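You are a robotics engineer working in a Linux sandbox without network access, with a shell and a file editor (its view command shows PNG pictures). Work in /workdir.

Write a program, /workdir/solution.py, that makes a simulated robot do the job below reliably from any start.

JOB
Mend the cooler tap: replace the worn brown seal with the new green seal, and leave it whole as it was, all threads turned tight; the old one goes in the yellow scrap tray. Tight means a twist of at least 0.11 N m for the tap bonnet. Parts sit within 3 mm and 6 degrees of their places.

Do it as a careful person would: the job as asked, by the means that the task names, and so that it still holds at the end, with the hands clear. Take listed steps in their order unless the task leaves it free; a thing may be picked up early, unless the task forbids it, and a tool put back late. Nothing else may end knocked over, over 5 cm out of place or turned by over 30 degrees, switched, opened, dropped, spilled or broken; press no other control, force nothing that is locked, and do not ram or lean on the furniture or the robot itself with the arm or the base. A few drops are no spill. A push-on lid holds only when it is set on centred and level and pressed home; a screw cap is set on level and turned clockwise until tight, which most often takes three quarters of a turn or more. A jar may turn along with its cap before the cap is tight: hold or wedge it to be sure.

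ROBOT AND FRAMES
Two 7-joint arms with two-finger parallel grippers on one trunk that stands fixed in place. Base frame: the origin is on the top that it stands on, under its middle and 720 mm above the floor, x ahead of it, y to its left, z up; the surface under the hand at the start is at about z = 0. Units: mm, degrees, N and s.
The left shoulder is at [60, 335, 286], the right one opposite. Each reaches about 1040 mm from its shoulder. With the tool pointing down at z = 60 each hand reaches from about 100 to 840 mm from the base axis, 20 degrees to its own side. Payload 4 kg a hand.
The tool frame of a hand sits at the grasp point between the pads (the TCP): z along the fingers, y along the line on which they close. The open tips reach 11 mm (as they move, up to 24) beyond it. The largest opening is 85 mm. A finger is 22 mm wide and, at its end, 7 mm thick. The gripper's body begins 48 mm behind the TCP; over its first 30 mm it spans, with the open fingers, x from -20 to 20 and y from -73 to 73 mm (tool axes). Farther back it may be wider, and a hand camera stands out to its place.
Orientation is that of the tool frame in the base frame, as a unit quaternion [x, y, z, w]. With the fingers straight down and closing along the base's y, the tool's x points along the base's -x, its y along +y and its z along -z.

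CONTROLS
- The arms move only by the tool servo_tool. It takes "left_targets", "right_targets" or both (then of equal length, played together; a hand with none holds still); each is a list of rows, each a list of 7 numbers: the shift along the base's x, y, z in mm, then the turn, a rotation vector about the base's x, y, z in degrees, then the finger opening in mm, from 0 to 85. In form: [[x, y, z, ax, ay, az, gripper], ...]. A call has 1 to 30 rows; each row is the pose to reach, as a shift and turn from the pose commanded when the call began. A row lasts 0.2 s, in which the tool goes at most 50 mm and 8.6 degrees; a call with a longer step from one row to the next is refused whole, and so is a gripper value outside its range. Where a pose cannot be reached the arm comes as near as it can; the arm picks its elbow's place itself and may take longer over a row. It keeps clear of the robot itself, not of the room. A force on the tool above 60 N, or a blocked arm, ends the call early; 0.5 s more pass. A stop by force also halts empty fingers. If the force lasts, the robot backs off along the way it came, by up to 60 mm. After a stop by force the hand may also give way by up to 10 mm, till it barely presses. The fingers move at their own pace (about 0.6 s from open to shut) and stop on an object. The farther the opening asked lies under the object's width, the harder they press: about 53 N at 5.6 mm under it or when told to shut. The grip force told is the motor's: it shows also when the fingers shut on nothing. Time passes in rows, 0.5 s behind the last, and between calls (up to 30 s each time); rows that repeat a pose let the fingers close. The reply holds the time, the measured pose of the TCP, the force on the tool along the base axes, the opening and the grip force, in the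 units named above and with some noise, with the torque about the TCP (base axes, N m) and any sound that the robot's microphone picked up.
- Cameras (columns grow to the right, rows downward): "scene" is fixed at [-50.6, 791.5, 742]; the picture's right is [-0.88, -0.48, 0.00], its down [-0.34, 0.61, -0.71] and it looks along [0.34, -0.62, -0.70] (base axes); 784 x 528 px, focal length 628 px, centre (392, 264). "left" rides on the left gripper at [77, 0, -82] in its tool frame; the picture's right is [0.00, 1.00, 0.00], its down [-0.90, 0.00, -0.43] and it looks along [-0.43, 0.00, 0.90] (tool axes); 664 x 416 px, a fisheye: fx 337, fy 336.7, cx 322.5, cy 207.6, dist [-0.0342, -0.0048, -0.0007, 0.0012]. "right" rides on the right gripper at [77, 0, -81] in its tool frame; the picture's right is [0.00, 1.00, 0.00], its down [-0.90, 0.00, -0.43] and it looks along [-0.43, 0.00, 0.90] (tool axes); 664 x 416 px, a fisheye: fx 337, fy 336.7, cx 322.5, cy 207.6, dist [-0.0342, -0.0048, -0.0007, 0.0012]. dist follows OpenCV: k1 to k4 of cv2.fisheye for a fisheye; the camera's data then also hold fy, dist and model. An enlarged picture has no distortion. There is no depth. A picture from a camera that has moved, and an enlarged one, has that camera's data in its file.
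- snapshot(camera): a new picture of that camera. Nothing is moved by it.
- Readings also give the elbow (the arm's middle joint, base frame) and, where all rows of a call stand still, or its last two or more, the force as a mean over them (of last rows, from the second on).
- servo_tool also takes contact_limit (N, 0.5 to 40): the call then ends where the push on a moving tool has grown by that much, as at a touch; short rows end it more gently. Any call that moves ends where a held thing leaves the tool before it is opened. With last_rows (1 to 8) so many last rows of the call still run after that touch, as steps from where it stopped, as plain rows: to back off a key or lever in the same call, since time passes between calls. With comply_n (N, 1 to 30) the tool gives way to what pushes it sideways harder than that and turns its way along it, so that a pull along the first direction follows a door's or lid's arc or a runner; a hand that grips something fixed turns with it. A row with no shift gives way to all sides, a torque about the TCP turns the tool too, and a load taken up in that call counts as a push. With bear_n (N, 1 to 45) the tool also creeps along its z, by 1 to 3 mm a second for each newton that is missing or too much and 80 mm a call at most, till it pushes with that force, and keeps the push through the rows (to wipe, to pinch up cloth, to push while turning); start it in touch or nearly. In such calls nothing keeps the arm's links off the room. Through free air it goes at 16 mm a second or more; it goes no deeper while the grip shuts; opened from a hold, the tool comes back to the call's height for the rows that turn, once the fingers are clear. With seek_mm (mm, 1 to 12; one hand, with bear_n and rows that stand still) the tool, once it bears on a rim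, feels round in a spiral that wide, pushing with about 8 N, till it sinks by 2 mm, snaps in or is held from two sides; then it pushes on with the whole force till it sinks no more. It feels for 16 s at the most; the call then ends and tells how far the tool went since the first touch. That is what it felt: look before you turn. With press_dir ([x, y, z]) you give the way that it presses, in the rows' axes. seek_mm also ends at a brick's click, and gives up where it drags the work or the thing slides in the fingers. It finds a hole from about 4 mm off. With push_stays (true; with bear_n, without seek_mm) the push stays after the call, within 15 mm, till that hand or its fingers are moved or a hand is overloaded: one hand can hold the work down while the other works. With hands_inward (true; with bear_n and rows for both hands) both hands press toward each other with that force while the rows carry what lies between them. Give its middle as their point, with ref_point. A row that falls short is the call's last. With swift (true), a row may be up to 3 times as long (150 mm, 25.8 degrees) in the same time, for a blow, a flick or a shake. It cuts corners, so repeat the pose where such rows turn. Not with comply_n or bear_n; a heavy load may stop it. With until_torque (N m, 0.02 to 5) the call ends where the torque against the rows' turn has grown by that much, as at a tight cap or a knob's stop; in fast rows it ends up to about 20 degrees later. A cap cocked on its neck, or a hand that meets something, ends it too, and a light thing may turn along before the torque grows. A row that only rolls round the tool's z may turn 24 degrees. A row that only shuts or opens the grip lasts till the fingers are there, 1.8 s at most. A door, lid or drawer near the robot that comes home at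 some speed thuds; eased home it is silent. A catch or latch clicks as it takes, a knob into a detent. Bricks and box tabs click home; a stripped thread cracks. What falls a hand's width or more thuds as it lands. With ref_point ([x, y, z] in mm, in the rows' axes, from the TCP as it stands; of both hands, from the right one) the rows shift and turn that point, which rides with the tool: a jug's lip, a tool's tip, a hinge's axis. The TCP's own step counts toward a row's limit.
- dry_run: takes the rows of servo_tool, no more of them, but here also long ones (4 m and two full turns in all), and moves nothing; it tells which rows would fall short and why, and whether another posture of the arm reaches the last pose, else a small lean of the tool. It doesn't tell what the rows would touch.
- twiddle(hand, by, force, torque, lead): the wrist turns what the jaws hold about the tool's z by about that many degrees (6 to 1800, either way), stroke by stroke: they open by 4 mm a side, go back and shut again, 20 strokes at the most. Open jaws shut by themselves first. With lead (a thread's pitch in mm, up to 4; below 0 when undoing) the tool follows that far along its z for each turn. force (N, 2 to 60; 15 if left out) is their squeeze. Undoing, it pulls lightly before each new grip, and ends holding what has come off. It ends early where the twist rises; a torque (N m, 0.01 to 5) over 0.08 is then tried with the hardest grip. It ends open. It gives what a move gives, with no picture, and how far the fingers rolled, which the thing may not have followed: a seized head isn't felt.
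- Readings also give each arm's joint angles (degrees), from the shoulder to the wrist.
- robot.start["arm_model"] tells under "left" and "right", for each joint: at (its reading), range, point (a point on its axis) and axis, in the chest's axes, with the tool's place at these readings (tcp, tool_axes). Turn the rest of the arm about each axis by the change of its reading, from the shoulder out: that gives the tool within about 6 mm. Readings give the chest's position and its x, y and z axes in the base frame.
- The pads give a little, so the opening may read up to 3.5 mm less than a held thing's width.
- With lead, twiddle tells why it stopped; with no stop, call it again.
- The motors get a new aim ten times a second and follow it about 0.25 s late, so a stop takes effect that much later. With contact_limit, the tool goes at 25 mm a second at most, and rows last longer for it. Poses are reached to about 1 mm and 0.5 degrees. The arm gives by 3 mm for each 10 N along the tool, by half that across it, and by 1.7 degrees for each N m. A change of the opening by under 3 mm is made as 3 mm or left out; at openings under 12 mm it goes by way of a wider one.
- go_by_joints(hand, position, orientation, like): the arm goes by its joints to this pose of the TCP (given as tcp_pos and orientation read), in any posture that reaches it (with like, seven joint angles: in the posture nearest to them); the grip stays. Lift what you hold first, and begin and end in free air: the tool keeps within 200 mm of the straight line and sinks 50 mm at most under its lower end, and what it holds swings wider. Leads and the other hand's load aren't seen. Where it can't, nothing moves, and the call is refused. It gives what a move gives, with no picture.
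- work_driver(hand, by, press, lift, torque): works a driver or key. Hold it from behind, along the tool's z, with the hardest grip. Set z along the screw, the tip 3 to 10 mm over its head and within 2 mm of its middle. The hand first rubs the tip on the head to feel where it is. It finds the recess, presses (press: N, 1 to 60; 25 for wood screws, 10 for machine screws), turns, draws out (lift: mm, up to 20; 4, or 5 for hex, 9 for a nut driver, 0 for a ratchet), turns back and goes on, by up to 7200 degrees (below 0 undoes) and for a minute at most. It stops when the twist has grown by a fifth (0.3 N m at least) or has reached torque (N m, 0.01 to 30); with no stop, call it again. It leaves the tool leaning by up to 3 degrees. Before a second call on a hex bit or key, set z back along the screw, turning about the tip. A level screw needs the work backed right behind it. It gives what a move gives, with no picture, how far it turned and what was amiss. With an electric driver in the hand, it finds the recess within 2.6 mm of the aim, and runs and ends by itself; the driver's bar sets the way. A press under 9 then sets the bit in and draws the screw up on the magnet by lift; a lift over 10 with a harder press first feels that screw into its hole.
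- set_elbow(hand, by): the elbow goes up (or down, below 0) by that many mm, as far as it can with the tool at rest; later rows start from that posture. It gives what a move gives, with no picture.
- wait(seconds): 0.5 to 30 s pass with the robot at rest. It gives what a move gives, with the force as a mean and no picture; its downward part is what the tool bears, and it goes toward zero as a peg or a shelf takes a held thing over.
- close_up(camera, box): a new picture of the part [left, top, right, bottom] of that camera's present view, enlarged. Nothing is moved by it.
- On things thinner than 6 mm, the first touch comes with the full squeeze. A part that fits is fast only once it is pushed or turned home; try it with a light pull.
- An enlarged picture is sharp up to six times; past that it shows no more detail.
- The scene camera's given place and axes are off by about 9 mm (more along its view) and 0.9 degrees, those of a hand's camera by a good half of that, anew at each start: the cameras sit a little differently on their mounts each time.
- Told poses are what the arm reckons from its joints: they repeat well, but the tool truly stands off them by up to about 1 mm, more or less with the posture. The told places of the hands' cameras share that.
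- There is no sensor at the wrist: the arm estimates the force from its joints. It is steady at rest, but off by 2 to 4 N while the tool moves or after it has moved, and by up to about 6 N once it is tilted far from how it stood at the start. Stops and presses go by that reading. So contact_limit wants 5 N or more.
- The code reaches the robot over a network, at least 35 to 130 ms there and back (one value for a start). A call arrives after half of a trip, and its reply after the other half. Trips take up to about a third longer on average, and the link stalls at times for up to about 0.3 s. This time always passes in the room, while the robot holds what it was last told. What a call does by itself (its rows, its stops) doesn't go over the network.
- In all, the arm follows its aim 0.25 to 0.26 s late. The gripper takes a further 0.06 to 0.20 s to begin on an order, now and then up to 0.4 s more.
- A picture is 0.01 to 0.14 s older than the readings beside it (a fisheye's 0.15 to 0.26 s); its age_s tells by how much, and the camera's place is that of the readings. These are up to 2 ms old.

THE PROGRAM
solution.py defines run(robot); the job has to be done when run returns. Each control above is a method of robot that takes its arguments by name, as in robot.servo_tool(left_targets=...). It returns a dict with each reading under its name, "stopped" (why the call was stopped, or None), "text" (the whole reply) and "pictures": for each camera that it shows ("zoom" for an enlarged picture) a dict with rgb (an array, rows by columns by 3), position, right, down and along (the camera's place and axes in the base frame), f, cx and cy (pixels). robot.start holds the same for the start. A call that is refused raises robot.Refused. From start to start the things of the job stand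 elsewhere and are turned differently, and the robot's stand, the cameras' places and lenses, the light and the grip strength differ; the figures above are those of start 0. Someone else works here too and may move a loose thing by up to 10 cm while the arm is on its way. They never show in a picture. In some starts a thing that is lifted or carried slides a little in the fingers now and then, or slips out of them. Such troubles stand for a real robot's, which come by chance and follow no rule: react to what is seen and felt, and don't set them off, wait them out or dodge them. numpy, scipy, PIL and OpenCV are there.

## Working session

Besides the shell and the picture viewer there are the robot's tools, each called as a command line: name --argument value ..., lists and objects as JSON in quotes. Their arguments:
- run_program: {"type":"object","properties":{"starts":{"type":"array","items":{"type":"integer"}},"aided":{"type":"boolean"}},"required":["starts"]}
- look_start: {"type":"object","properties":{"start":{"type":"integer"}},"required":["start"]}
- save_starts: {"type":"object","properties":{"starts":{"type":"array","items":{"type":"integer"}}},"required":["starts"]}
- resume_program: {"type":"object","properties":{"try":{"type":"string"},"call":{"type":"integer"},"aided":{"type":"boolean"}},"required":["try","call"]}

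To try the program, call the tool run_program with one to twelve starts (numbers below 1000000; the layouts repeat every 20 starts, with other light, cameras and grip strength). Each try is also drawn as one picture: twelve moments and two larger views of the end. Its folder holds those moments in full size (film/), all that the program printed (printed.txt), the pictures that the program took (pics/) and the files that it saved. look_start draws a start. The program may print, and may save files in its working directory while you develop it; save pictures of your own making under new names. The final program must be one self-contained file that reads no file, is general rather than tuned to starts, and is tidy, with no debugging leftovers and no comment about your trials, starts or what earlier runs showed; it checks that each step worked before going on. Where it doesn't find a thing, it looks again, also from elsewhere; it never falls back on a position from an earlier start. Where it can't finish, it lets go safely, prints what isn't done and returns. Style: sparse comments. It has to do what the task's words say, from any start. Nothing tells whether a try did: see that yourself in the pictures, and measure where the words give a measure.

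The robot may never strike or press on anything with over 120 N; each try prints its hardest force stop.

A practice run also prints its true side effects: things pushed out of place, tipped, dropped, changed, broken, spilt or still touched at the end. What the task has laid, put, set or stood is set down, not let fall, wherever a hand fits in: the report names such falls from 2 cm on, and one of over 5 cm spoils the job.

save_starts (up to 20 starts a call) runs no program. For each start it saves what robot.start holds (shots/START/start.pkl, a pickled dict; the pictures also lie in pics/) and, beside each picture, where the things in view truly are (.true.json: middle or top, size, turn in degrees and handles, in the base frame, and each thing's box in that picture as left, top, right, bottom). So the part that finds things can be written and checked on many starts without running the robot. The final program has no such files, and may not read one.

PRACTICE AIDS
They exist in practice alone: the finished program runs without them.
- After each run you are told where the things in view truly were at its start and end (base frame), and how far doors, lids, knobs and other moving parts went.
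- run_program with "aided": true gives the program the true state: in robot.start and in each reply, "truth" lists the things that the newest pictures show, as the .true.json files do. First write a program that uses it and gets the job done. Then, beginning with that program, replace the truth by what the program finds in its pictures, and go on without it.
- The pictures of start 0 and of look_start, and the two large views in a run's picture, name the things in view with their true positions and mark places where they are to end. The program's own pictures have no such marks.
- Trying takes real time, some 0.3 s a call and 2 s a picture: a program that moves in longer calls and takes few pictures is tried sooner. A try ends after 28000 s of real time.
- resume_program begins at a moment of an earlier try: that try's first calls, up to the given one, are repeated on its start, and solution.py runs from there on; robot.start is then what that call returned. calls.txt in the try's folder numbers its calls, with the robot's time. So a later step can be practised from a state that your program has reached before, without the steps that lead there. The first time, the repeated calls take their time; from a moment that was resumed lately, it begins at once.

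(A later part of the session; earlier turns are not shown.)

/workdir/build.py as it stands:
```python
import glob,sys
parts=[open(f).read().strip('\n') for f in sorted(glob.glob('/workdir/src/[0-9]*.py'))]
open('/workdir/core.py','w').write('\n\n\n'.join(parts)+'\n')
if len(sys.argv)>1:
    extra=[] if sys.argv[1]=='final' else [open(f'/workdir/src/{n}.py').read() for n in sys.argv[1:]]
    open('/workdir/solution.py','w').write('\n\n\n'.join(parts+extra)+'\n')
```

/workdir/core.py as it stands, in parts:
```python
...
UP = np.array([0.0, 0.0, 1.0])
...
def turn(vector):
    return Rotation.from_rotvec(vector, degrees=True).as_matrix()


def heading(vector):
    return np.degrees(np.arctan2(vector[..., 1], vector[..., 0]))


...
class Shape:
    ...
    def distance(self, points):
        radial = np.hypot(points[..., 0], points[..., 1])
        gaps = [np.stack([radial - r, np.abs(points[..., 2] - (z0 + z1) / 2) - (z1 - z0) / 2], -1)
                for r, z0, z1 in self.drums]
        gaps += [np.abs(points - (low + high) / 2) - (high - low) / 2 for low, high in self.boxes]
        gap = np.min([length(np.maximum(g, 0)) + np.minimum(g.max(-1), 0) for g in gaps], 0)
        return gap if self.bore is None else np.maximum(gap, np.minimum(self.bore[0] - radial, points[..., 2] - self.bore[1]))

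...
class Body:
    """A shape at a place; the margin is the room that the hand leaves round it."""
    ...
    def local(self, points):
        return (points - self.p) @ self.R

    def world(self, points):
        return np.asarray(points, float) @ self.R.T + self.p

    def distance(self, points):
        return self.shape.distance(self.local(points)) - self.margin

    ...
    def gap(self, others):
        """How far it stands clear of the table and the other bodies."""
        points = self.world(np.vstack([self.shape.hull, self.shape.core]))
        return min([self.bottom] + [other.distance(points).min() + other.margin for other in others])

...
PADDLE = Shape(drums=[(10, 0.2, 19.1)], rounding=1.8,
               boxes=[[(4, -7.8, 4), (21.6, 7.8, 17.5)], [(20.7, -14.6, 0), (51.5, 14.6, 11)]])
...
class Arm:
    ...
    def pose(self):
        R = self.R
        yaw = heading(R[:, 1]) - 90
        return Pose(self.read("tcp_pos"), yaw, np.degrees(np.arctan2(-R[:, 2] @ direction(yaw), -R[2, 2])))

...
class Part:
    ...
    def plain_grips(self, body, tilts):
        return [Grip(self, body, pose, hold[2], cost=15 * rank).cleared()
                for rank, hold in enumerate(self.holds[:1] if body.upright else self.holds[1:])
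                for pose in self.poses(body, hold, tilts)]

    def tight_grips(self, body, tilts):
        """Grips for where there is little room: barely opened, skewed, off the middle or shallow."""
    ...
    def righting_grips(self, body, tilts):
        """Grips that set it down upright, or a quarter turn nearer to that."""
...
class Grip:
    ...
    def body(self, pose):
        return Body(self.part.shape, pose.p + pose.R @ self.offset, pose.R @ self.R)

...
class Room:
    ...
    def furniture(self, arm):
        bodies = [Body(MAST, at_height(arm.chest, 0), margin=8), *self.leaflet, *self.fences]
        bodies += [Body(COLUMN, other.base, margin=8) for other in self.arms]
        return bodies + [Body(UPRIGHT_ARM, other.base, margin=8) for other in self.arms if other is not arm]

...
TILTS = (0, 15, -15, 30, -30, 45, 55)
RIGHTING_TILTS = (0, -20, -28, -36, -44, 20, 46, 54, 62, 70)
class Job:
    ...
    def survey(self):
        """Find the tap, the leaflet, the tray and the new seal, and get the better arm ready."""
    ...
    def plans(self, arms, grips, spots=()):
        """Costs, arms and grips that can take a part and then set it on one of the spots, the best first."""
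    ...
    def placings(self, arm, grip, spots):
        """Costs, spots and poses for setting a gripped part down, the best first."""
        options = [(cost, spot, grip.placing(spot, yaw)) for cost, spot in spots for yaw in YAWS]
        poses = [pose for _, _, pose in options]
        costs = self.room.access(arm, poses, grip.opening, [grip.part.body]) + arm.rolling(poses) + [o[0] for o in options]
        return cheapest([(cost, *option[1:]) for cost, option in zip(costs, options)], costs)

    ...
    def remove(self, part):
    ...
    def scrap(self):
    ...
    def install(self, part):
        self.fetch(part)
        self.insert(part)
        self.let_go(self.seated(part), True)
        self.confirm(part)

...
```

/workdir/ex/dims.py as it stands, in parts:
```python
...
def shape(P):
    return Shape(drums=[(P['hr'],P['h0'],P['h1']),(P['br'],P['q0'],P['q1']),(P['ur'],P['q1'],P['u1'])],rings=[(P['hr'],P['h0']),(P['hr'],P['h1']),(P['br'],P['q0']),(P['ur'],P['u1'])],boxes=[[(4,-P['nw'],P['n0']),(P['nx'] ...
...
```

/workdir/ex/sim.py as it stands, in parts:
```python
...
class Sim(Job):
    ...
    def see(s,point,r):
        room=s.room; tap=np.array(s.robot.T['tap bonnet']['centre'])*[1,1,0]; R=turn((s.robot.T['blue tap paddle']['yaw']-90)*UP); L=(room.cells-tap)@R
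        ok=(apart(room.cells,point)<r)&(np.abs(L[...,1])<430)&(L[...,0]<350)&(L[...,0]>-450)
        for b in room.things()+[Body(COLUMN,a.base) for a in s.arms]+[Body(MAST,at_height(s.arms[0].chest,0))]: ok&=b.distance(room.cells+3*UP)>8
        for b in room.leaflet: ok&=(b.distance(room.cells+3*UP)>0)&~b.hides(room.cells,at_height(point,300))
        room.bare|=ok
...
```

```bash
cd /workdir && grep -v "judge" runs/031_start69/printed.txt | cut -c1-200 | grep -n -E "pick ->|set_down|trying|PROVOKED|TOUCH|SLID|done" | tail -40 | head -24; cat ex/sim.py | head -120; cat ex/drops.py
```

```text
53:[  382 #248] pick -> True left [ 340.8 -100.5  150.6] -3 0  | tap spring [341.0, -102.0, 129.0] tilt 0 yaw -84.0
54:[  397 #257] servo_tool {'contact_limit': 7} left [187.0, 1.5, 90.9] F [-1.0, 0.2, 0.3] Tz 0.15 w 14.1 [ 64  26  -6 121   5  33   2] stopped in row 24 (left hand): TOUCH  
57:done: put the spring in
62:[  424 #279] pick -> True left [340.3 239.1 150.5] 3 0  | tap bonnet [342.0, 238.0, 137.0] tilt 1 yaw 42.0
63:[  436 #284] servo_tool {'contact_limit': 7} left [187.6, 1.4, 91.5] F [-0.9, 0.1, 0.6] Tz 0.02 w 38.4 [ 64  26  -6 121   5  33   1] stopped in row 23 (left hand): TOUCH  
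71:done: screw the bonnet tight
76:[  566 #348] pick -> True left [300.6 140.1 150. ] 69 0  | blue tap paddle [283.0, 129.0, 134.0] tilt 0 yaw -60.0
77:[  571 #352] servo_tool {} left [187.7, 1.4, 150.0] F [-0.5, 0.6, 0.3] Tz 0.02 w 42.9 [ 77  19  11 117  -5  45 -63] PROVOKED: the held thing left the tool thud 
78:a part slipped out of the fingers; trying again
82:[  611 #383] pick -> False left [113.6  31.7 125.6] 110 -25  | 
83:[  611 #383] pick -> False left [113.6  31.7 125.6] 110 -25  | 
93:[  687 #427] pick -> True right [ 84.7  35.  150.2] -40 -15 TIGHT | blue tap paddle [71.0, 20.0, 113.0] tilt 50 yaw 136.0
94:[  697 #433] servo_tool {'contact_limit': 7} right [347.4, 161.2, 43.5] F [1.1, 1.2, 0.1] Tz 0.07 w 30.0 [ 60  58  12  63 -20  72 -29] stopped in row 3 (right hand): TOUCH  
95:the paddle does not meet the table where it should; trying again
96:[  706 #440] servo_tool {'contact_limit': 7} right [370.9, 207.3, 42.6] F [-0.6, 0.9, -1.5] Tz 0.05 w 30.0 [ 59  64  13  52 -23  76 -44] stopped in row 4 (right hand): TOUCH  
97:the paddle does not meet the table where it should; trying again
98:[  716 #447] servo_tool {'contact_limit': 7} right [408.2, 240.7, 42.2] F [0.2, 1.3, 0.0] Tz -0.02 w 30.0 [ 57  66  14  47 -29  73 -71] stopped in row 4 (right hand): TOUCH  
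99:the paddle does not meet the table where it should; trying again
100:[  726 #454] servo_tool {'contact_limit': 7} right [288.4, 121.6, 41.9] F [2.2, 0.1, -1.2] Tz -0.03 w 30.0 [ 61  46  11  94 -31  47 -61] stopped in row 4 (right hand): TOUCH  
101:the paddle does not meet the table where it should; trying again
102:[  739 #461] servo_tool {'contact_limit': 7} right [345.9, -48.9, 42.9] F [0.4, 0.1, 0.7] Tz 0.03 w 30.0 [ 47  42  -3 102  11  49  17] stopped in row 3 (right hand): TOUCH  
103:the paddle does not meet the table where it should; trying again
104:[  748 #468] servo_tool {'contact_limit': 7} right [332.9, 11.1, 42.4] F [1.1, 1.7, 0.3] Tz -0.13 w 30.0 [52 45 -7 95 16 53 21] stopped in row 4 (right hand): TOUCH  
105:the paddle does not meet the table where it should; trying again
"""offline kinematic harness: planning only"""
import sys,pickle,json,glob,time,copy,io,contextlib; sys.path.insert(0,'/workdir')
import core
from core import *
np.set_printoptions(suppress=True,precision=1,linewidth=200)
class Refused(Exception): pass
class Fake:
    Refused=Refused
    def __init__(s,n):
        s.start=pickle.load(open(f'/workdir/shots/{n}/start.pkl','rb')); s.r={k:v for k,v in s.start.items() if k not in('pictures','arm_model')}; s.r['stopped']=None; s.r['text']=''
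        s.T={}
        for f in glob.glob(f'/workdir/shots/{n}/pics/*.true.json'):
            d=json.load(open(f)); d=d if isinstance(d,list) else d.get('things',d)
            for t in d:
                if 'centre' in t: s.T[t['name']]=t
        for h in('left','right'): s.r[h+'_joint angles']=[0]*7
        s.rows=0
    def servo_tool(s,**a):
        h='left' if 'left_targets' in a else 'right'; rows=np.array(a[h+'_targets']); r=rows[-1]; s.rows+=len(rows)+3
        assert len(rows)<=30
        s.r=dict(s.r); s.r[h+'_tcp_pos']=list(np.array(s.r[h+'_tcp_pos'])+r[:3])
        s.r[h+'_orientation']=(Rotation.from_rotvec(r[3:6],degrees=True)*Rotation.from_quat(s.r[h+'_orientation'])).as_quat()
        s.r[h+'_grip_width']=r[6] if r[6] else s.width
        return s.r
    def go_by_joints(s,hand,position,orientation,like):
        s.r=dict(s.r); s.r[hand+'_tcp_pos']=position; s.r[hand+'_orientation']=orientation; return s.r
    def dry_run(s,**a): return {}
    def wait(s,**a): return s.r
Arm.snapshot=lambda s:'view'
class Sim(Job):
    def __init__(s,n):
        super().__init__(Fake(n)); s.n=n; s.moves=[]; s.true={}
    def scene(s): return View(s.robot.start['pictures']['scene'])
    def calibrate(s,arm):
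        arm.mount=np.zeros(6)
        for _,spot in s.room.spots(arm)[:1]: s.see(spot,200)
    def see(s,point,r):
        room=s.room; tap=np.array(s.robot.T['tap bonnet']['centre'])*[1,1,0]; R=turn((s.robot.T['blue tap paddle']['yaw']-90)*UP); L=(room.cells-tap)@R
        ok=(apart(room.cells,point)<r)&(np.abs(L[...,1])<430)&(L[...,0]<350)&(L[...,0]>-450)
        for b in room.things()+[Body(COLUMN,a.base) for a in s.arms]+[Body(MAST,at_height(s.arms[0].chest,0))]: ok&=b.distance(room.cells+3*UP)>8
        for b in room.leaflet: ok&=(b.distance(room.cells+3*UP)>0)&~b.hides(room.cells,at_height(point,300))
        room.bare|=ok
    def find_tap(s,views):
        rough=s.room.stand.p
        T=s.robot.T; p=np.array(T['tap bonnet']['centre'])*[1,1,0]; R=turn((T['blue tap paddle']['yaw']-90)*UP)
        assert s.look_over(rough,(210,250))
        s.scene_error=rough-p
        for v in views: v.p=v.p-s.scene_error
        s.lay_out(Body(HEAD,p,R),views)
        t=T['new green seal']; s.new_seal.body=Body(SEAL,at_height(t['centre'],0))
        t=T.get('yellow scrap tray') or dict(centre=[183,-132],yaw=67); s.true_tray=Body(TRAY,at_height(t['centre'],0),turn(t['yaw']*UP))
        s.see(p,250); return True
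    def find_tray(s):
        if not s.look_over(s.true_tray.p,(190,250)): raise GiveUp('tray unseen')
        s.room.tray=s.true_tray
    def track(s,part,wide,reach): return s.true.get(part) or part.body
    def search(s,part):
        part.body=s.true[part]; s.look_over(part.body.p,(220,280)); s.see(part.body.p,200)
    def is_bare(s,spot): return True
    def lower(s,pose,beyond): s.arm.go(pose); return 0
    def close_on(s,grip):
        pose,part=grip.pose,grip.part
        s.arm.go(pose); s.robot.width=grip.width; s.arm.grip(0); s.true.pop(part,None); s.moves.append(('pick',part.name,s.arm.name,pose.p.round(),round(s.arm.roll(pose)),round(pose.tilt)))
    def let_go(s,body,on_tap=False):
        part=s.held.part
        if not on_tap: body=max(part.resting(body.world(part.middle),s.room.floor(body.p)),key=lambda b:np.trace(b.R.T@body.R) if part.shape is PADDLE else b.R[:,2]@body.R[:,2])
        s.moves.append(('put',body.p.round(),round(body.R[2,2],1),round(s.arm.pose.tilt))); super().let_go(body,on_tap); s.true[part]=body
    def measure_axis(s,*a,**k): return True
    def on_axis(s,part): return s.seated(part)
    def unscrew(s):
        s.strokes(); s.arm.opening=60; pose=s.over_tap(s.bonnet); g=Grip(s.bonnet,s.bonnet.body,pose,38.5); s.close_on(g); s.hold(g,pose); s.arm.go(pose.at(150))
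    def screw_on(s): s.install(s.bonnet)
    def press_paddle(s): s.install(s.paddle)
    def attempt(s,step): return step()
def nominal(n):
    j=Sim(n); t=time.time(); out=io.StringIO()
    with contextlib.redirect_stdout(out):
        try: j.run()
        except Trouble as e: print('Stopped TROUBLE',e)
    return n,j.worker.name,[l for l in out.getvalue().split('\n') if l.startswith('Stopped')],j.moves,round(time.time()-t)
if __name__=='__main__':
    from multiprocessing import Pool
    for n,w,stop,moves,t in Pool(2).imap(nominal,[int(a) for a in sys.argv[1:]] or range(20)):
        print(n,w,stop or 'ok',f'{t}s',len(moves),[(m[1][:2].astype(int).tolist(),m[3]) for m in moves if m[0]=='put' and m[1][2]<30][:9],[m[2][0]+str(m[-1]) for m in moves if m[0]=='pick' and (m[-1] or m[2]!=w)][:6])
from sim import *
def one(a):
    n,count,seed=a
    rng=np.random.default_rng(seed*100+n); j=Sim(n); res=[]
    with contextlib.redirect_stdout(io.StringIO()):
        j.survey(); j.remove(j.paddle); j.remove(j.bonnet); j.remove(j.spring); j.find_tray()
    j.old_seal.on_tap=False; j.old_seal.body=None
    base={p:p.body for p in j.parts}
    for k in range(count):
        j.held=None; j.use(j.worker); j.arm.rise(); j.arm.ready(); j.room.taken=[]
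        for p in j.parts: p.body=base[p]; p.failed=[]; p.fell=False; j.true[p]=p.body
        part=j.parts[rng.integers(5)]; part.body=None
        while 1:
            goal=base[part].p if base[part] is not None else j.room.tray.p
            pt=j.room.stand.p+(goal-j.room.stand.p)*rng.uniform()+np.r_[rng.normal(0,70,2),0]
            A=part.resting(pt,j.room.floor(pt)); b=A[rng.integers(len(A))]
            if part.shape is BONNET and rng.uniform()<.4: b=A[-1]
            R=b.R; H=b.world(part.shape.hull)
            if all(o.shape.distance(o.local(H)).min()>-.1 for o in j.room.things()+j.room.furniture(j.worker)): break
        j.true[part]=b; part.last_seen=pt; j.moves=[]; t=time.time()
        try:
            j.scrap() if part is j.old_seal else j.fetch(part); r='ok'
        except (Trouble,GiveUp) as e: r='FAIL '+str(e)
        res.append((n,part.name,pt[:2].round(),j.room.stand.local(pt)[:2].round(),round(R[2,2],1),round(heading(R[:,2])),r,[m[2][0]+str(m[-1]) if m[0]=='pick' else m[-1] for m in j.moves],round(time.time()-t)))
    return res
if __name__=='__main__':
    from multiprocessing import Pool
    count,seed=int(sys.argv[1]),int(sys.argv[2])
    for res in Pool(2).imap(one,[(int(n),count,seed) for n in sys.argv[3:] or (0,1,2,5,7,10)]):
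        for r in res: print(*r,flush=True)
```

```bash
cd /workdir && grep -v "judge" runs/031_start70/printed.txt | cut -c1-200 | grep -n -E "pick ->|set_down|trying|PROVOKED|SLID|done|search|dry|calibr" | tail -22; echo; grep -v "judge" runs/031_start74/printed.txt | cut -c1-200 | grep -n -E "pick ->|set_down|trying|PROVOKED|SLID|done|search|dry|calibr" | tail -32; grep -h SLID runs/0[23]*/printed.txt | cut -c1-170 | head -30
```

```text
25:done: unscrew the bonnet
27:[  401 #197] servo_tool {} left [286.4, -199.2, 150.6] F [0.0, 1.7, 0.1] Tz 0.0 w 37.3 [ 64  44  -6  70   5  66 -10] PROVOKED: the held thing left the tool  
28:a part slipped out of the fingers; trying again
30:[  410 #207] search -> None left [ 286.8 -199.9  150. ] 7 0  | tap spring [287.0, -198.0, 70.0] tilt 0 yaw -77.0
33:[  436 #227] set_down -> True left [299.9 -40.2 149.8] 12 0  | tap spring [299.0, -39.0, 12.0] tilt 0 yaw -68.0
34:done: take the spring out
38:[  460 #246] set_down -> True left [ 182.6 -131.8  150.2] 0 0  | worn brown seal [182.0, -133.0, 35.0] tilt 0 yaw -106.0
42:done: scrap the worn seal
47:[  487 #266] pick -> True left [225.3  11.2 150.1] 2 0  | new green seal [226.0, 11.0, 127.0] tilt 0 yaw 110.0
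51:done: put the new seal in
57:the spring is not as it was; trying again
59:[  548 #320] search -> None left [308.6  19.6 141.9] -99 0  | tap spring [309.0, 20.0, 12.0] tilt 0 yaw -65.0
64:[  571 #335] pick -> True left [309.2  19.3 149.9] -99 0  | tap spring [309.0, 19.0, 127.0] tilt 1 yaw -65.0
65:[  577 #338] servo_tool {} left [287.8, -200.2, 150.0] F [-0.1, 1.2, -0.5] Tz 0.03 w 38.0 [64 44 -6 71  4 66 -9] PROVOKED: the held thing left the tool  
66:a part slipped out of the fingers; trying again
68:[  582 #343] search -> None left [ 287.8 -200.2  150.1] 7 0  | tap spring [288.0, -200.0, 70.0] tilt 0 yaw 15.0
70:[  602 #355] set_down -> True left [300.4 -19.2 150. ] 11 0  | tap spring [300.0, -19.0, 12.0] tilt 0 yaw 29.0
75:[  622 #370] pick -> True left [299.6 -19.6 150.6] 25 0  | tap spring [300.0, -20.0, 129.0] tilt 0 yaw 30.0
79:done: put the spring in
84:[  667 #400] pick -> True left [ 401.5 -260.7  150.6] -101 -28  | tap bonnet [409.0, -258.0, 137.0] tilt 90 yaw 110.0
86:[  686 #409] set_down -> True left [ 116.5 -502.7  150.2] -49 62  | tap bonnet [79.0, -540.0, 17.0] tilt 0 yaw 120.0
92:Stopped: the bonnet is not to be found. Not done: screw the bonnet tight, press the paddle on.

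58:done: put the new seal in
59:[  506 #321] pick -> False right [239.4 299.8 149.8] 1 0  | 
64:[  529 #335] pick -> True right [213.  211.7 149.7] 47 15  | tap spring [211.0, 214.0, 130.0] tilt 90 yaw -58.0
66:[  543 #343] set_down -> True right [124.7 105.2 150.3] 24 15  | tap spring [120.0, 120.0, 7.0] tilt 90 yaw -75.0
68:[  564 #368] search -> None right [119.8 119.2 137.2] -97 0  | tap spring [120.0, 120.0, 7.0] tilt 90 yaw -75.0
73:[  599 #385] pick -> True right [164.8 131.9 150. ] 118 46  | tap spring [151.0, 128.0, 132.0] tilt 90 yaw -74.0
75:[  613 #393] set_down -> True right [186.8 -12.6 150.3] 37 -44  | tap spring [200.0, -61.0, 12.0] tilt 0 yaw 172.0
77:[  636 #419] search -> None right [201.3 -61.  142.1] 103 0  | tap spring [200.0, -61.0, 12.0] tilt 0 yaw 172.0
82:[  659 #433] pick -> True right [201.3 -60.9 150. ] 58 0  | tap spring [201.0, -60.0, 128.0] tilt 1 yaw 172.0
86:done: put the spring in
87:[  687 #454] pick -> False right [239.4 299.8 150.6] 1 0  | 
92:[  709 #468] pick -> True right [183.9 283.6 149.8] -50 -15  | tap bonnet [179.0, 281.0, 134.0] tilt 90 yaw 28.0
94:the place for the bonnet is not free; trying again
96:[  727 #480] set_down -> True right [113.6 116.1 150.4] 7 -15  | tap bonnet [113.0, 99.0, 19.0] tilt 90 yaw 90.0
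101:[  754 #496] pick -> True right [156.9  99.4 150.2] 102 46  | tap bonnet [145.0, 99.0, 139.0] tilt 90 yaw 90.0
103:[  768 #504] set_down -> True right [189.2 -19.9 150.4] 38 -44  | tap bonnet [201.0, -61.0, 17.0] tilt 0 yaw 60.0
105:[  802 #530] search -> None right [201.5 -61.3 147.5] 103 0  | tap bonnet [201.0, -61.0, 17.0] tilt 0 yaw 60.0
110:[  827 #545] pick -> True right [201.2 -61.1 150.4] 43 0  | tap bonnet [201.0, -61.0, 138.0] tilt 0 yaw 60.0
120:done: screw the bonnet tight
121:[  979 #617] pick -> False right [239.  299.1 149.7] 1 0  | 
124:the paddle is not as it was; trying again
127:[ 1017 #649] search -> None right [190.6 167.1 140.3] 90 0  | blue tap paddle [189.0, 167.0, 8.0] tilt 169 yaw 12.0
128:[ 1017 #649] pick -> False right [190.6 167.1 140.3] 90 0  | 
133:[ 1049 #661] pick -> True right [190.2 166.4 149.9] -64 0  | blue tap paddle [190.0, 166.0, 136.0] tilt 169 yaw 12.0
135:[ 1062 #669] set_down -> True right [139.3 173.4 150.2] -81 0  | blue tap paddle [139.0, 173.0, 8.0] tilt 169 yaw 0.0
137:[ 1084 #690] search -> None right [139.4 173.4 141.3] 99 0  | blue tap paddle [139.0, 173.0, 8.0] tilt 169 yaw 0.0
142:[ 1118 #706] pick -> True right [179.9 172.9 150. ] 103 46  | blue tap paddle [171.0, 172.0, 136.0] tilt 168 yaw 1.0
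144:[ 1137 #716] set_down -> True right [397.5 -44.3 150.3] -55 -44  | blue tap paddle [354.0, -32.0, 15.0] tilt 90 yaw 116.0
146:[ 1157 #737] search -> None right [357.9 -33.2 143.8] 135 0  | blue tap paddle [354.0, -32.0, 15.0] tilt 90 yaw 116.0
151:[ 1188 #752] pick -> True right [328.2 -19.1 149.8] 105 -28  | blue tap paddle [335.0, -22.0, 141.0] tilt 90 yaw -75.0
153:[ 1206 #761] set_down -> True right [139.4 490.3 150. ] 50 62  | blue tap paddle [105.0, 526.0, 10.0] tilt 0 yaw -45.0
154:Stopped: the paddle is not to be found. Not done: press the paddle on.
[  171 #100] SLID tap bonnet [-0.5  0.5 13.6  0. ] [-0.   0.2  9.9  0. ] at [199.9, -100.1, 149.9]
[  359 #246] SLID tap spring [  52.2 -199.5  144.4   90. ] [169.7  77.2 143.1  90. ] at [499.8, -178.2, 150.0]
[  369 #250] SLID tap spring [169.7  77.2 143.1  90. ] [111.7 172.5 141.7  90. ] at [560.5, -179.5, 150.0]
[  382 #254] SLID tap spring [111.7 172.5 141.7  90. ] [ 64.6 109.3 142.5  90. ] at [500.4, -239.3, 149.6]
[  394 #258] SLID tap spring [ 64.6 109.3 142.5  90. ] [ 22.5 152.8 142.8  90. ] at [560.1, -238.4, 150.1]
[  406 #262] SLID tap spring [ 22.5 152.8 142.8  90. ] [ 92.1  52.7 142.3  90. ] at [440.1, -259.9, 149.5]
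[  418 #266] SLID tap spring [ 92.1  52.7 142.3  90. ] [ 71.6 -37.6 143.6  90. ] at [400.2, -319.0, 150.9]
[  429 #270] SLID tap spring [ 71.6 -37.6 143.6  90. ] [ 42.   14.9 142.1  90. ] at [459.7, -319.1, 149.4]
[  440 #274] SLID tap spring [ 42.   14.9 142.1  90. ] [ 23.  237.7 143.1  90. ] at [620.8, -178.6, 150.3]
[  452 #278] SLID tap spring [ 23.  237.7 143.1  90. ] [ 28.   76.7 142.5  90. ] at [520.4, -299.3, 149.5]
[  464 #282] SLID tap spring [ 28.   76.7 142.5  90. ] [ 31.4 193.2 143.5  90. ] at [620.1, -239.5, 151.1]
[  475 #286] SLID tap spring [ 31.4 193.2 143.5  90. ] [ 31.4 124.1 143.3  90. ] at [580.4, -299.2, 149.6]
[  487 #290] SLID tap spring [ 31.4 124.1 143.3  90. ] [ 15.3 183.6 142.6  90. ] at [640.8, -299.5, 150.2]
[  494 #293] SLID tap spring [ 15.3 183.6 142.6  90. ] [ 15.5 183.2  73.5  90. ] at [640.6, -299.5, 81.1]
[  500 #294] SLID tap spring [ 15.5 183.2  73.5  90. ] [ 15.1 183.9  18.2  90. ] at [641.7, -299.5, 24.2]
[  214 #125] SLID tap spring [-0.3  0.3 21.9  1. ] [-186.   -35.5  133.7   33. ] at [440.4, -20.9, 150.5]
[  243 #147] SLID worn brown seal [-0.3 -0.4 24.   0. ] [-1.2 -0.6 25.5 43. ] at [257.4, -451.9, 141.0]
[  250 #151] SLID worn brown seal [-1.2 -0.6 25.5 43. ] [-1.5 -0.1 25.9  3. ] at [180.9, -99.4, 149.9]
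[ 1053 #658] SLID blue tap paddle [-20.4   0.   16.7   1. ] [-21.   -0.   13.9   0. ] at [237.9, -350.2, 111.0]
[   74 #49] SLID blue tap paddle [-22.8  -0.7  16.3   0. ] [-127.8   48.2  146.5   13. ] at [240.1, 298.3, 162.4]
[  731 #459] SLID blue tap paddle [-20.7   0.2  17.    1. ] [-20.6  -0.5  13.7   0. ] at [350.2, -62.4, 110.7]
[  718 #449] SLID blue tap paddle [-21.3  -0.7  16.8   0. ] [-21.7  -0.2  13.3   0. ] at [288.6, 299.6, 110.4]
[   80 #53] SLID blue tap paddle [-22.1   0.5  16.9   0. ] [-22.4   2.2  17.6   3. ] at [160.0, 160.9, 150.6]
[   85 #57] SLID blue tap paddle [-22.4   2.2  17.6   3. ] [-21.7   2.7  16.3   0. ] at [160.3, 161.2, 26.3]
[  674 #425] SLID new green seal [-1.1  1.2 23.9  0. ] [ 19.  -12.6 139.8  90. ] at [450.6, 55.5, 149.7]
[  232 #143] SLID worn brown seal [ 0.1  0.2 23.5  0. ] [-0.1 -0.1 23.6 45. ] at [257.8, -451.4, 139.8]
[  239 #147] SLID worn brown seal [-0.1 -0.1 23.6 45. ] [ 0.5 -0.2 23.7  0. ] at [180.9, -100.3, 150.7]
[ 1199 #903] SLID blue tap paddle [-20.5  -0.2  17.5   1. ] [-20.9   0.1  14.    0. ] at [237.9, -350.0, 111.0]
[   75 #48] SLID blue tap paddle [-21.3  -0.1  16.2   0. ] [-104.1   15.5  138.5    5. ] at [187.8, -0.5, 149.7]
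[   81 #52] SLID blue tap paddle [-21.2   0.2  17.    0. ] [  9.2 153.2 120.1  89. ] at [248.0, -11.5, 154.9]
```

```bash
cd /workdir && python3 build.py >/dev/null; cat > ex/r74.py <<'E'
from sim import *
n,pi,p,R={'74':(14,0,[373,-18.6,14.6],turn(-116.6*UP)@turn([90,0,0])),'70':(10,1,None,None)}[sys.argv[1]]
j=Sim(n)
with contextlib.redirect_stdout(io.StringIO()):
    j.survey(); j.remove(j.paddle); j.remove(j.bonnet); j.remove(j.spring); j.scrap(); j.install(j.new_seal); j.install(j.spring)
    if pi==0: j.install(j.bonnet)
part=j.parts[pi]
for Rr in ([R,turn(-116.6*UP)@turn([-90,0,0])] if pi==0 else [turn(a*UP)@turn([0,90,0]) for a in (20,200)]):
    part.body=Body(part.shape,p if p else np.array([409,-258,19.5])-Rr@part.middle,Rr); j.true[part]=part.body
    j.see(part.body.p,200)
    spots=j.room.spots(j.worker,[part.body])
    print('spots',[(round(c),s[:2].astype(int).tolist()) for c,s in spots])
    G=part.righting_grips(part.body,RIGHTING_TILTS)
    for c,arm,g in j.plans(j.arms,G,spots)[:6]:
        print(round(c),arm.name,round(g.pose.tilt),round(g.tilt),[(round(o[0]),o[1][:2].astype(int).tolist(),o[2].yaw) for o in j.placings(arm,g,spots)[:4]])
E
cd ex && python3 r74.py 74; python3 r74.py 70
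```

```text
spots [(86, [140, 160]), (92, [120, 120]), (105, [120, 80]), (121, [160, 120]), (122, [140, 40]), (127, [100, 160]), (131, [140, 0]), (135, [240, -60]), (136, [160, -40]), (138, [160, 80]), (138, [200, -60]), (139, [340, -60]), (139, [280, -60]), (143, [380, -20]), (146, [380, -60]), (146, [180, 180]), (150, [420, -40]), (175, [460, -60]), (176, [340, -20]), (186, [500, -60]), (186, [420, -80]), (187, [120, -40]), (202, [460, -20]), (252, [160, -80]), (305, [140, 200]), (363, [500, -20]), (372, [420, 0]), (383, [120, -80]), (410, [360, 20]), (427, [240, 460]), (428, [280, 460]), (434, [200, 460]), (438, [540, -20]), (442, [320, 460]), (442, [240, 500]), (443, [280, 500]), (443, [200, 500]), (447, [160, 460]), (453, [100, 200]), (461, [360, 440]), (461, [260, 420]), (463, [80, 120]), (463, [60, 160]), (464, [120, 460]), (466, [60, 200]), (470, [220, 420]), (470, [-100, 400]), (472, [300, 420]), (472, [-100, 300]), (473, [-100, 360])]
608 right -28 62 [(548, [200, 500], 315), (557, [60, 200], 0), (558, [60, 160], 15), (579, [60, 200], 15)]
spots [(86, [140, 160]), (92, [120, 120]), (105, [120, 80]), (121, [160, 120]), (122, [140, 40]), (127, [100, 160]), (131, [140, 0]), (135, [240, -60]), (136, [160, -40]), (138, [160, 80]), (138, [200, -60]), (139, [340, -60]), (139, [280, -60]), (143, [380, -20]), (146, [380, -60]), (146, [180, 180]), (150, [420, -40]), (175, [460, -60]), (176, [340, -20]), (186, [500, -60]), (186, [420, -80]), (187, [120, -40]), (202, [460, -20]), (252, [160, -80]), (305, [140, 200]), (363, [500, -20]), (372, [420, 0]), (383, [120, -80]), (410, [360, 20]), (427, [240, 460]), (428, [280, 460]), (434, [200, 460]), (438, [540, -20]), (442, [320, 460]), (442, [240, 500]), (443, [280, 500]), (443, [200, 500]), (447, [160, 460]), (453, [100, 200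]), (461, [360, 440]), (461, [260, 420]), (463, [80, 120]), (463, [60, 160]), (464, [120, 460]), (466, [60, 200]), (470, [220, 420]), (470, [-100, 400]), (472, [300, 420]), (472, [-100, 300]), (473, [-100, 360])]
spots [(92, [200, 80]), (99, [240, 80]), (99, [160, 40]), (100, [300, -20]), (108, [220, 120]), (110, [160, 80]), (110, [260, 120]), (110, [280, 80]), (123, [340, -320]), (126, [160, 0]), (128, [300, 20]), (130, [320, -60]), (131, [300, 120]), (150, [300, -320]), (154, [260, 160]), (154, [200, 40]), (159, [260, 0]), (166, [240, 40]), (170, [220, 0]), (177, [340, 140]), (185, [260, -40]), (216, [300, 160]), (219, [120, 80]), (222, [120, 20]), (241, [120, -20]), (259, [100, -80]), (261, [380, 140]), (268, [400, -280]), (268, [340, 180]), (435, [420, 160]), (436, [340, -360]), (440, [380, 180]), (446, [320, -400]), (451, [380, -360]), (454, [360, -400]), (464, [300, -360]), (465, [220, -500]), (465, [180, -500]), (466, [260, -500]), (469, [400, -400]), (470, [40, -540]), (472, [180, 120]), (472, [140, -500]), (472, [40, -120]), (472, [20, -180]), (472, [300, -520]), (473, [280, -400]), (473, [100, -500]), (475, [80, -540]), (476, [340, -520])]
spots [(92, [200, 80]), (99, [240, 80]), (99, [160, 40]), (100, [300, -20]), (108, [220, 120]), (110, [160, 80]), (110, [260, 120]), (110, [280, 80]), (123, [340, -320]), (126, [160, 0]), (128, [300, 20]), (130, [320, -60]), (131, [300, 120]), (150, [300, -320]), (154, [260, 160]), (154, [200, 40]), (159, [260, 0]), (166, [240, 40]), (170, [220, 0]), (177, [340, 140]), (185, [260, -40]), (216, [300, 160]), (219, [120, 80]), (222, [120, 20]), (241, [120, -20]), (259, [100, -80]), (261, [380, 140]), (268, [400, -280]), (268, [340, 180]), (435, [420, 160]), (436, [340, -360]), (440, [380, 180]), (446, [320, -400]), (451, [380, -360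]), (454, [360, -400]), (464, [300, -360]), (465, [220, -500]), (465, [180, -500]), (466, [260, -500]), (469, [400, -400]), (470, [40, -540]), (472, [180, 120]), (472, [140, -500]), (472, [40, -120]), (472, [20, -180]), (472, [300, -520]), (473, [280, -400]), (473, [100, -500]), (475, [80, -540]), (476, [340, -520])]
597 left -20 70 [(551, [180, -500], 45), (557, [140, -500], 45), (562, [80, -540], 45), (578, [100, -500], 45)]
600 left -28 62 [(541, [260, -500], 60), (542, [180, -500], 45), (547, [140, -500], 45), (548, [300, -520], 60)]
606 left -36 54 [(525, [220, -500], 60), (526, [320, -400], 60), (526, [180, -500], 60), (529, [260, -500], 60)]
```

```bash
cd /workdir && grep -v "judge" runs/031_start68/printed.txt | cut -c1-200 | grep -n -E "pick ->|set_down|trying|PROVOKED|SLID|done|search|dry|calibr|inspect|MOVED" | head -24; cat > ex/r68.py <<'E'
from sim import *
j=Sim(8)
with contextlib.redirect_stdout(io.StringIO()):
    j.survey()
print(j.worker.name,j.room.stand.p,heading(j.room.stand.R[:,0]),[a.base for a in j.arms])
E
cd ex; python3 r68.py
```

```text
4:[   52 #30] calibrate [160. 120.   0.] 6 [1.89, 0.04, 2.33, 0.62, 0.11, 0.4] [92.5 93.2 89.3]
6:done: find the tap
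10:[   88 #58] set_down -> True right [159.7 120.9 150. ] -63 0  | blue tap paddle [138.0, 115.0, 10.0] tilt 0 yaw -76.0
11:done: pull the paddle
16:[  185 #106] set_down -> True right [459.9   1.4 150.2] 95 0  | tap bonnet [460.0, 1.0, 17.0] tilt 0 yaw -28.0
17:done: unscrew the bonnet
20:[  219 #129] set_down -> True right [180.   -0.4 149.9] 5 0  | tap spring [179.0, 1.0, 12.0] tilt 0 yaw -80.0
21:done: take the spring out
25:[  252 #156] set_down -> True right [309.   80.2 150.1] 1 0  | worn brown seal [307.0, 81.0, 35.0] tilt 0 yaw -104.0
29:done: scrap the worn seal
30:[  255 #161] pick -> False right [308.7  79.3 189.7] 1 0  | 
35:[  284 #176] pick -> True right [113.9 207.6 150.4] -114 -15  | new green seal [110.0, 209.0, 128.0] tilt 0 yaw 94.0
36:[  288 #178] servo_tool {} right [195.1, 195.4, 150.1] F [-2.0, 0.6, -1.0] Tz -0.11 w 28.8 [ 83  42  28  80 -36  70 -60] PROVOKED: the held thing left the tool thud 
37:a part slipped out of the fingers; trying again
38:[  313 #202] fit inspect SEAL 3 73 p [191.9 196.2   0. ] yaw -4.0 tilt 0 score 0.54 err [ 1.9  0.2 -0.5] 111.0 0 cpu 3.3 log 15
39:[  313 #202] search -> None right [191.  196.1 140.3] 104 0  | new green seal [190.0, 196.0, 31.0] tilt 0 yaw 111.0
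44:[  340 #216] pick -> True right [192.2 196.3 149.7] -1 0  | new green seal [191.0, 196.0, 127.0] tilt 0 yaw 112.0
48:done: put the new seal in
53:[  379 #246] pick -> True right [179.9  -0.7 150.1] 5 0  | tap spring [179.0, -1.0, 128.0] tilt 0 yaw -83.0
54:[  392 #256] servo_tool {} right [290.5, 299.5, 142.3] F [-1.5, 0.8, 0.7] Tz -0.13 w 36.9 [72 58  7 41 -6 80  8] PROVOKED: the held thing left the tool  
55:a part slipped out of the fingers; trying again
57:[  401 #266] search -> None right [289.2 298.5 150. ] 5 0  | tap spring [289.0, 299.0, 70.0] tilt 0 yaw -84.0
59:[  424 #280] set_down -> True right [178.4  19.8 149.6] 4 0  | tap spring [178.0, 20.0, 12.0] tilt 0 yaw -83.0
64:[  444 #295] pick -> True right [179.8  19.  150.6] 4 0  | tap spring [179.0, 19.0, 129.0] tilt 0 yaw -83.0
right [288. 300.   0.] -180.0 [array([ 60.1, 330.1,   0. ]), array([  60.1, -329.9,    0. ])]
```

View /workdir/runs/031_start68/film.png

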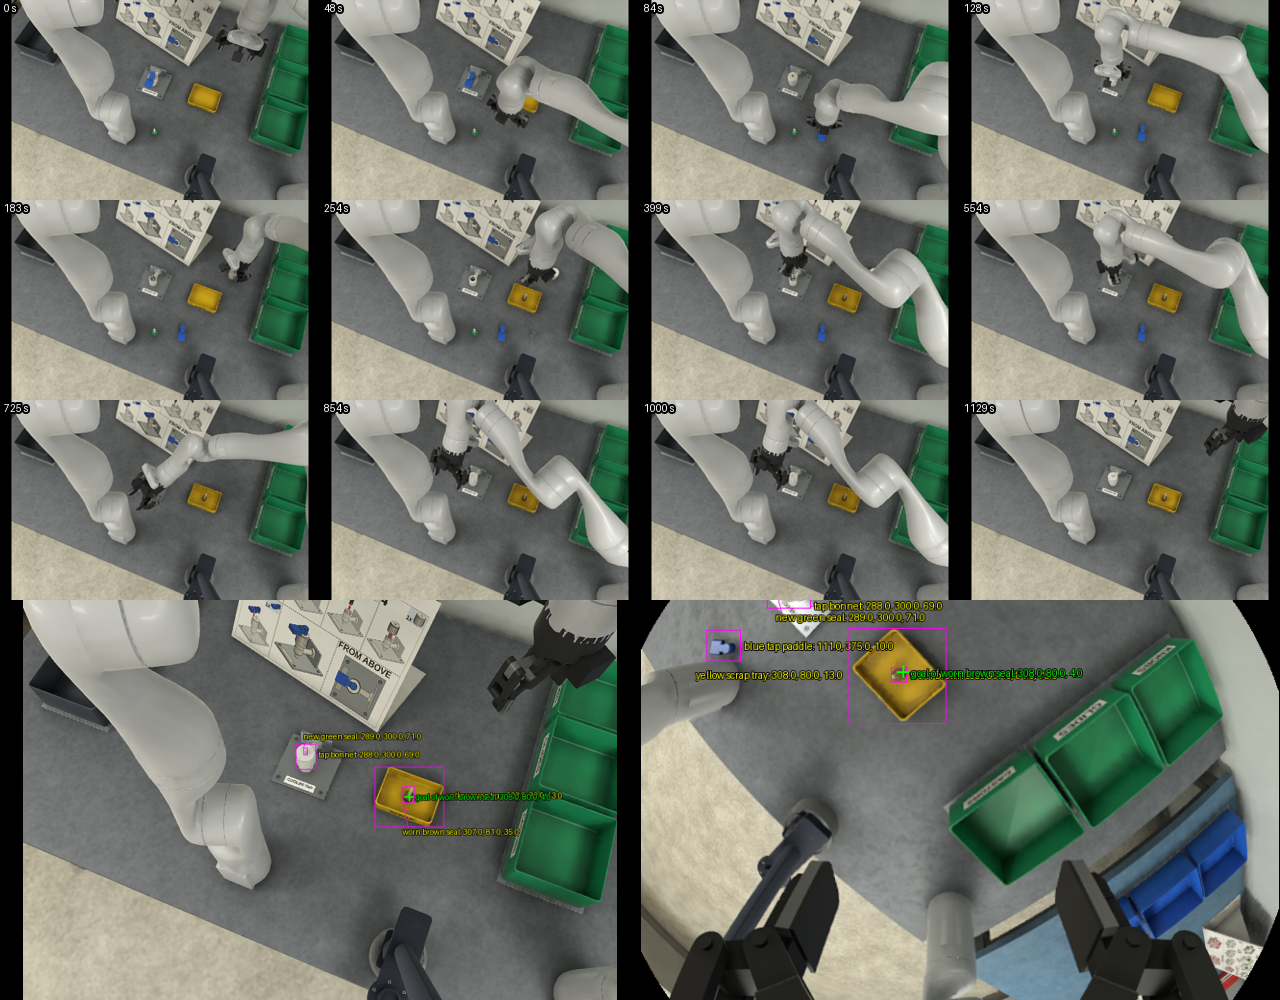

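```bash
cd /workdir && grep -v "judge" runs/031_start68/printed.txt | cut -c1-200 | sed -n '/screw the bonnet tight/,$p' | sed -n '/^done: screw/,$p' | head -24; cat > ex/r68.py <<'E'
from sim import *
j=Sim(8)
with contextlib.redirect_stdout(io.StringIO()):
    j.survey(); j.remove(j.paddle); j.remove(j.bonnet); j.remove(j.spring); j.scrap(); j.install(j.new_seal); j.install(j.spring); j.install(j.bonnet)
part=j.paddle
import re
for yaw in range(0,360,30):
    R=turn(yaw*UP); part.body=b=Body(PADDLE,np.array([111,375,0])-R@[20.7,0,0],R); j.true[part]=b
    spots=j.room.spots(j.worker,[b]); out=[]
    for T in (TILTS,(0,15,-15,30,-30,45,55,65,-42)):
        for G in (part.plain_grips(b,T),part.tight_grips(b,T)):
            P=j.plans(j.arms,G,spots); out.append((len(P),P and (P[0][1].name,round(P[0][2].pose.tilt))))
    print(yaw,round(b.gap(j.room.furniture(j.worker)[-3:-1]) if 0 else min(o.shape.distance(o.local(b.world(PADDLE.hull))).min() for o in j.room.furniture(j.worker))),out)
E
cd ex; python3 r68.py
```

```text
done: screw the bonnet tight
[  638 #397] fit track PADDLE 1 8 p [159.9 120.4   0. ] yaw -165.8 tilt 0 score 0.69 err [ 1.8  0.4 -0.4] -76.0 0 cpu 1.0 log 36
[  638 #397] fit track PADDLE 1 144 p [159.9 120.4   0. ] yaw -165.8 tilt 0 score 0.69 err [ 1.8  0.4 -0.4] -76.0 0 cpu 2.3 log 37
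[  647 #401] fit track PADDLE 1 8 p [160.2 120.3   0. ] yaw -165.4 tilt 0 score 0.66 err [ 2.1  0.  -0.4] -76.0 0 cpu 0.8 log 38
[  647 #401] fit track PADDLE 1 144 p [160.2 120.3   0. ] yaw -165.4 tilt 0 score 0.66 err [ 2.1  0.  -0.4] -76.0 0 cpu 1.4 log 39
[  657 #405] pick -> True right [160.2 120.1 150. ] -62 0  | blue tap paddle [138.0, 115.0, 133.0] tilt 0 yaw -76.0
[  663 #410] servo_tool {} right [290.0, 300.1, 135.9] F [-0.6, 1.7, 0.8] Tz -0.11 w 42.8 [ 70  60   1  40  -1  80 -69] PROVOKED: the held thing left the tool  
a part slipped out of the fingers; trying again
[  666 #411] MOVED blue tap paddle [135.0, 365.0, 20.0] [111.0, 375.0, 10.0] tilt 0 yaw -147.0
[  669 #417] fit on_axis PADDLE 1 360 p [289.6 306.1  74.8] yaw 2.0 tilt 0 score 0.11 err [199.4 -68.2  74.3] -147.0 0 cpu 1.2 log 40
[  690 #433] fit inspect PADDLE 2 144 p [124.1 358.    0. ] yaw 123.9 tilt 0 score 0.56 err [ 1.5  0.3 -0.4] -147.0 0 cpu 3.4 log 43
[  690 #433] search -> None right [165.8 249.2 145.2] 40 45  | blue tap paddle [111.0, 375.0, 10.0] tilt 0 yaw -147.0
[  690 #433] pick -> False right [165.8 249.2 145.2] 40 45  | 
[  690 #433] pick -> False right [165.8 249.2 145.2] 40 45  | 
[  690 #433] pick -> False right [165.8 249.2 145.2] 40 45  | 
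the paddle lies where no hand can take it; trying again
[  725 #453] fit inspect PADDLE 2 144 p [123.6 358.1   0. ] yaw 123.7 tilt 0 score 0.57 err [ 1.1  0.4 -0.4] -147.0 0 cpu 4.1 log 50
[  725 #453] search -> None right [170.8 318.1 101.6] 55 45  | blue tap paddle [111.0, 375.0, 10.0] tilt 0 yaw -147.0
[  725 #453] pick -> False right [170.8 318.1 101.6] 55 45  | 
[  725 #453] pick -> False right [170.8 318.1 101.6] 55 45  | 
[  725 #453] pick -> False right [170.8 318.1 101.6] 55 45  | 
the paddle lies where no hand can take it; trying again
[  762 #474] fit inspect PADDLE 2 144 p [123.5 358.1   0. ] yaw 123.8 tilt 0 score 0.57 err [ 1.   0.3 -0.4] -147.0 0 cpu 3.1 log 55
[  762 #474] search -> None right [171.1 317.4 102.5] 55 45  | blue tap paddle [111.0, 375.0, 10.0] tilt 0 yaw -147.0
0 -8 [(0, []), (3, ('right', 45)), (0, []), (24, ('left', -42))]
30 -14 [(0, []), (0, []), (0, []), (27, ('left', -42))]
60 -13 [(0, []), (0, []), (0, []), (27, ('left', -42))]
90 -6 [(0, []), (0, []), (0, []), (24, ('left', -42))]
120 2 [(0, []), (0, []), (0, []), (24, ('left', -42))]
150 -1 [(0, []), (6, ('right', 45)), (0, []), (27, ('left', -42))]
180 -11 [(0, []), (7, ('right', 45)), (1, ('left', -42)), (28, ('left', -42))]
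210 -11 [(0, []), (0, []), (1, ('left', -42)), (30, ('left', -42))]
240 -11 [(0, []), (0, []), (1, ('left', -42)), (30, ('left', -42))]
270 -11 [(0, []), (0, []), (1, ('left', -42)), (33, ('left', -42))]
300 2 [(0, []), (0, []), (0, []), (27, ('left', -42))]
330 2 [(0, []), (0, []), (0, []), (18, ('left', -42))]
```

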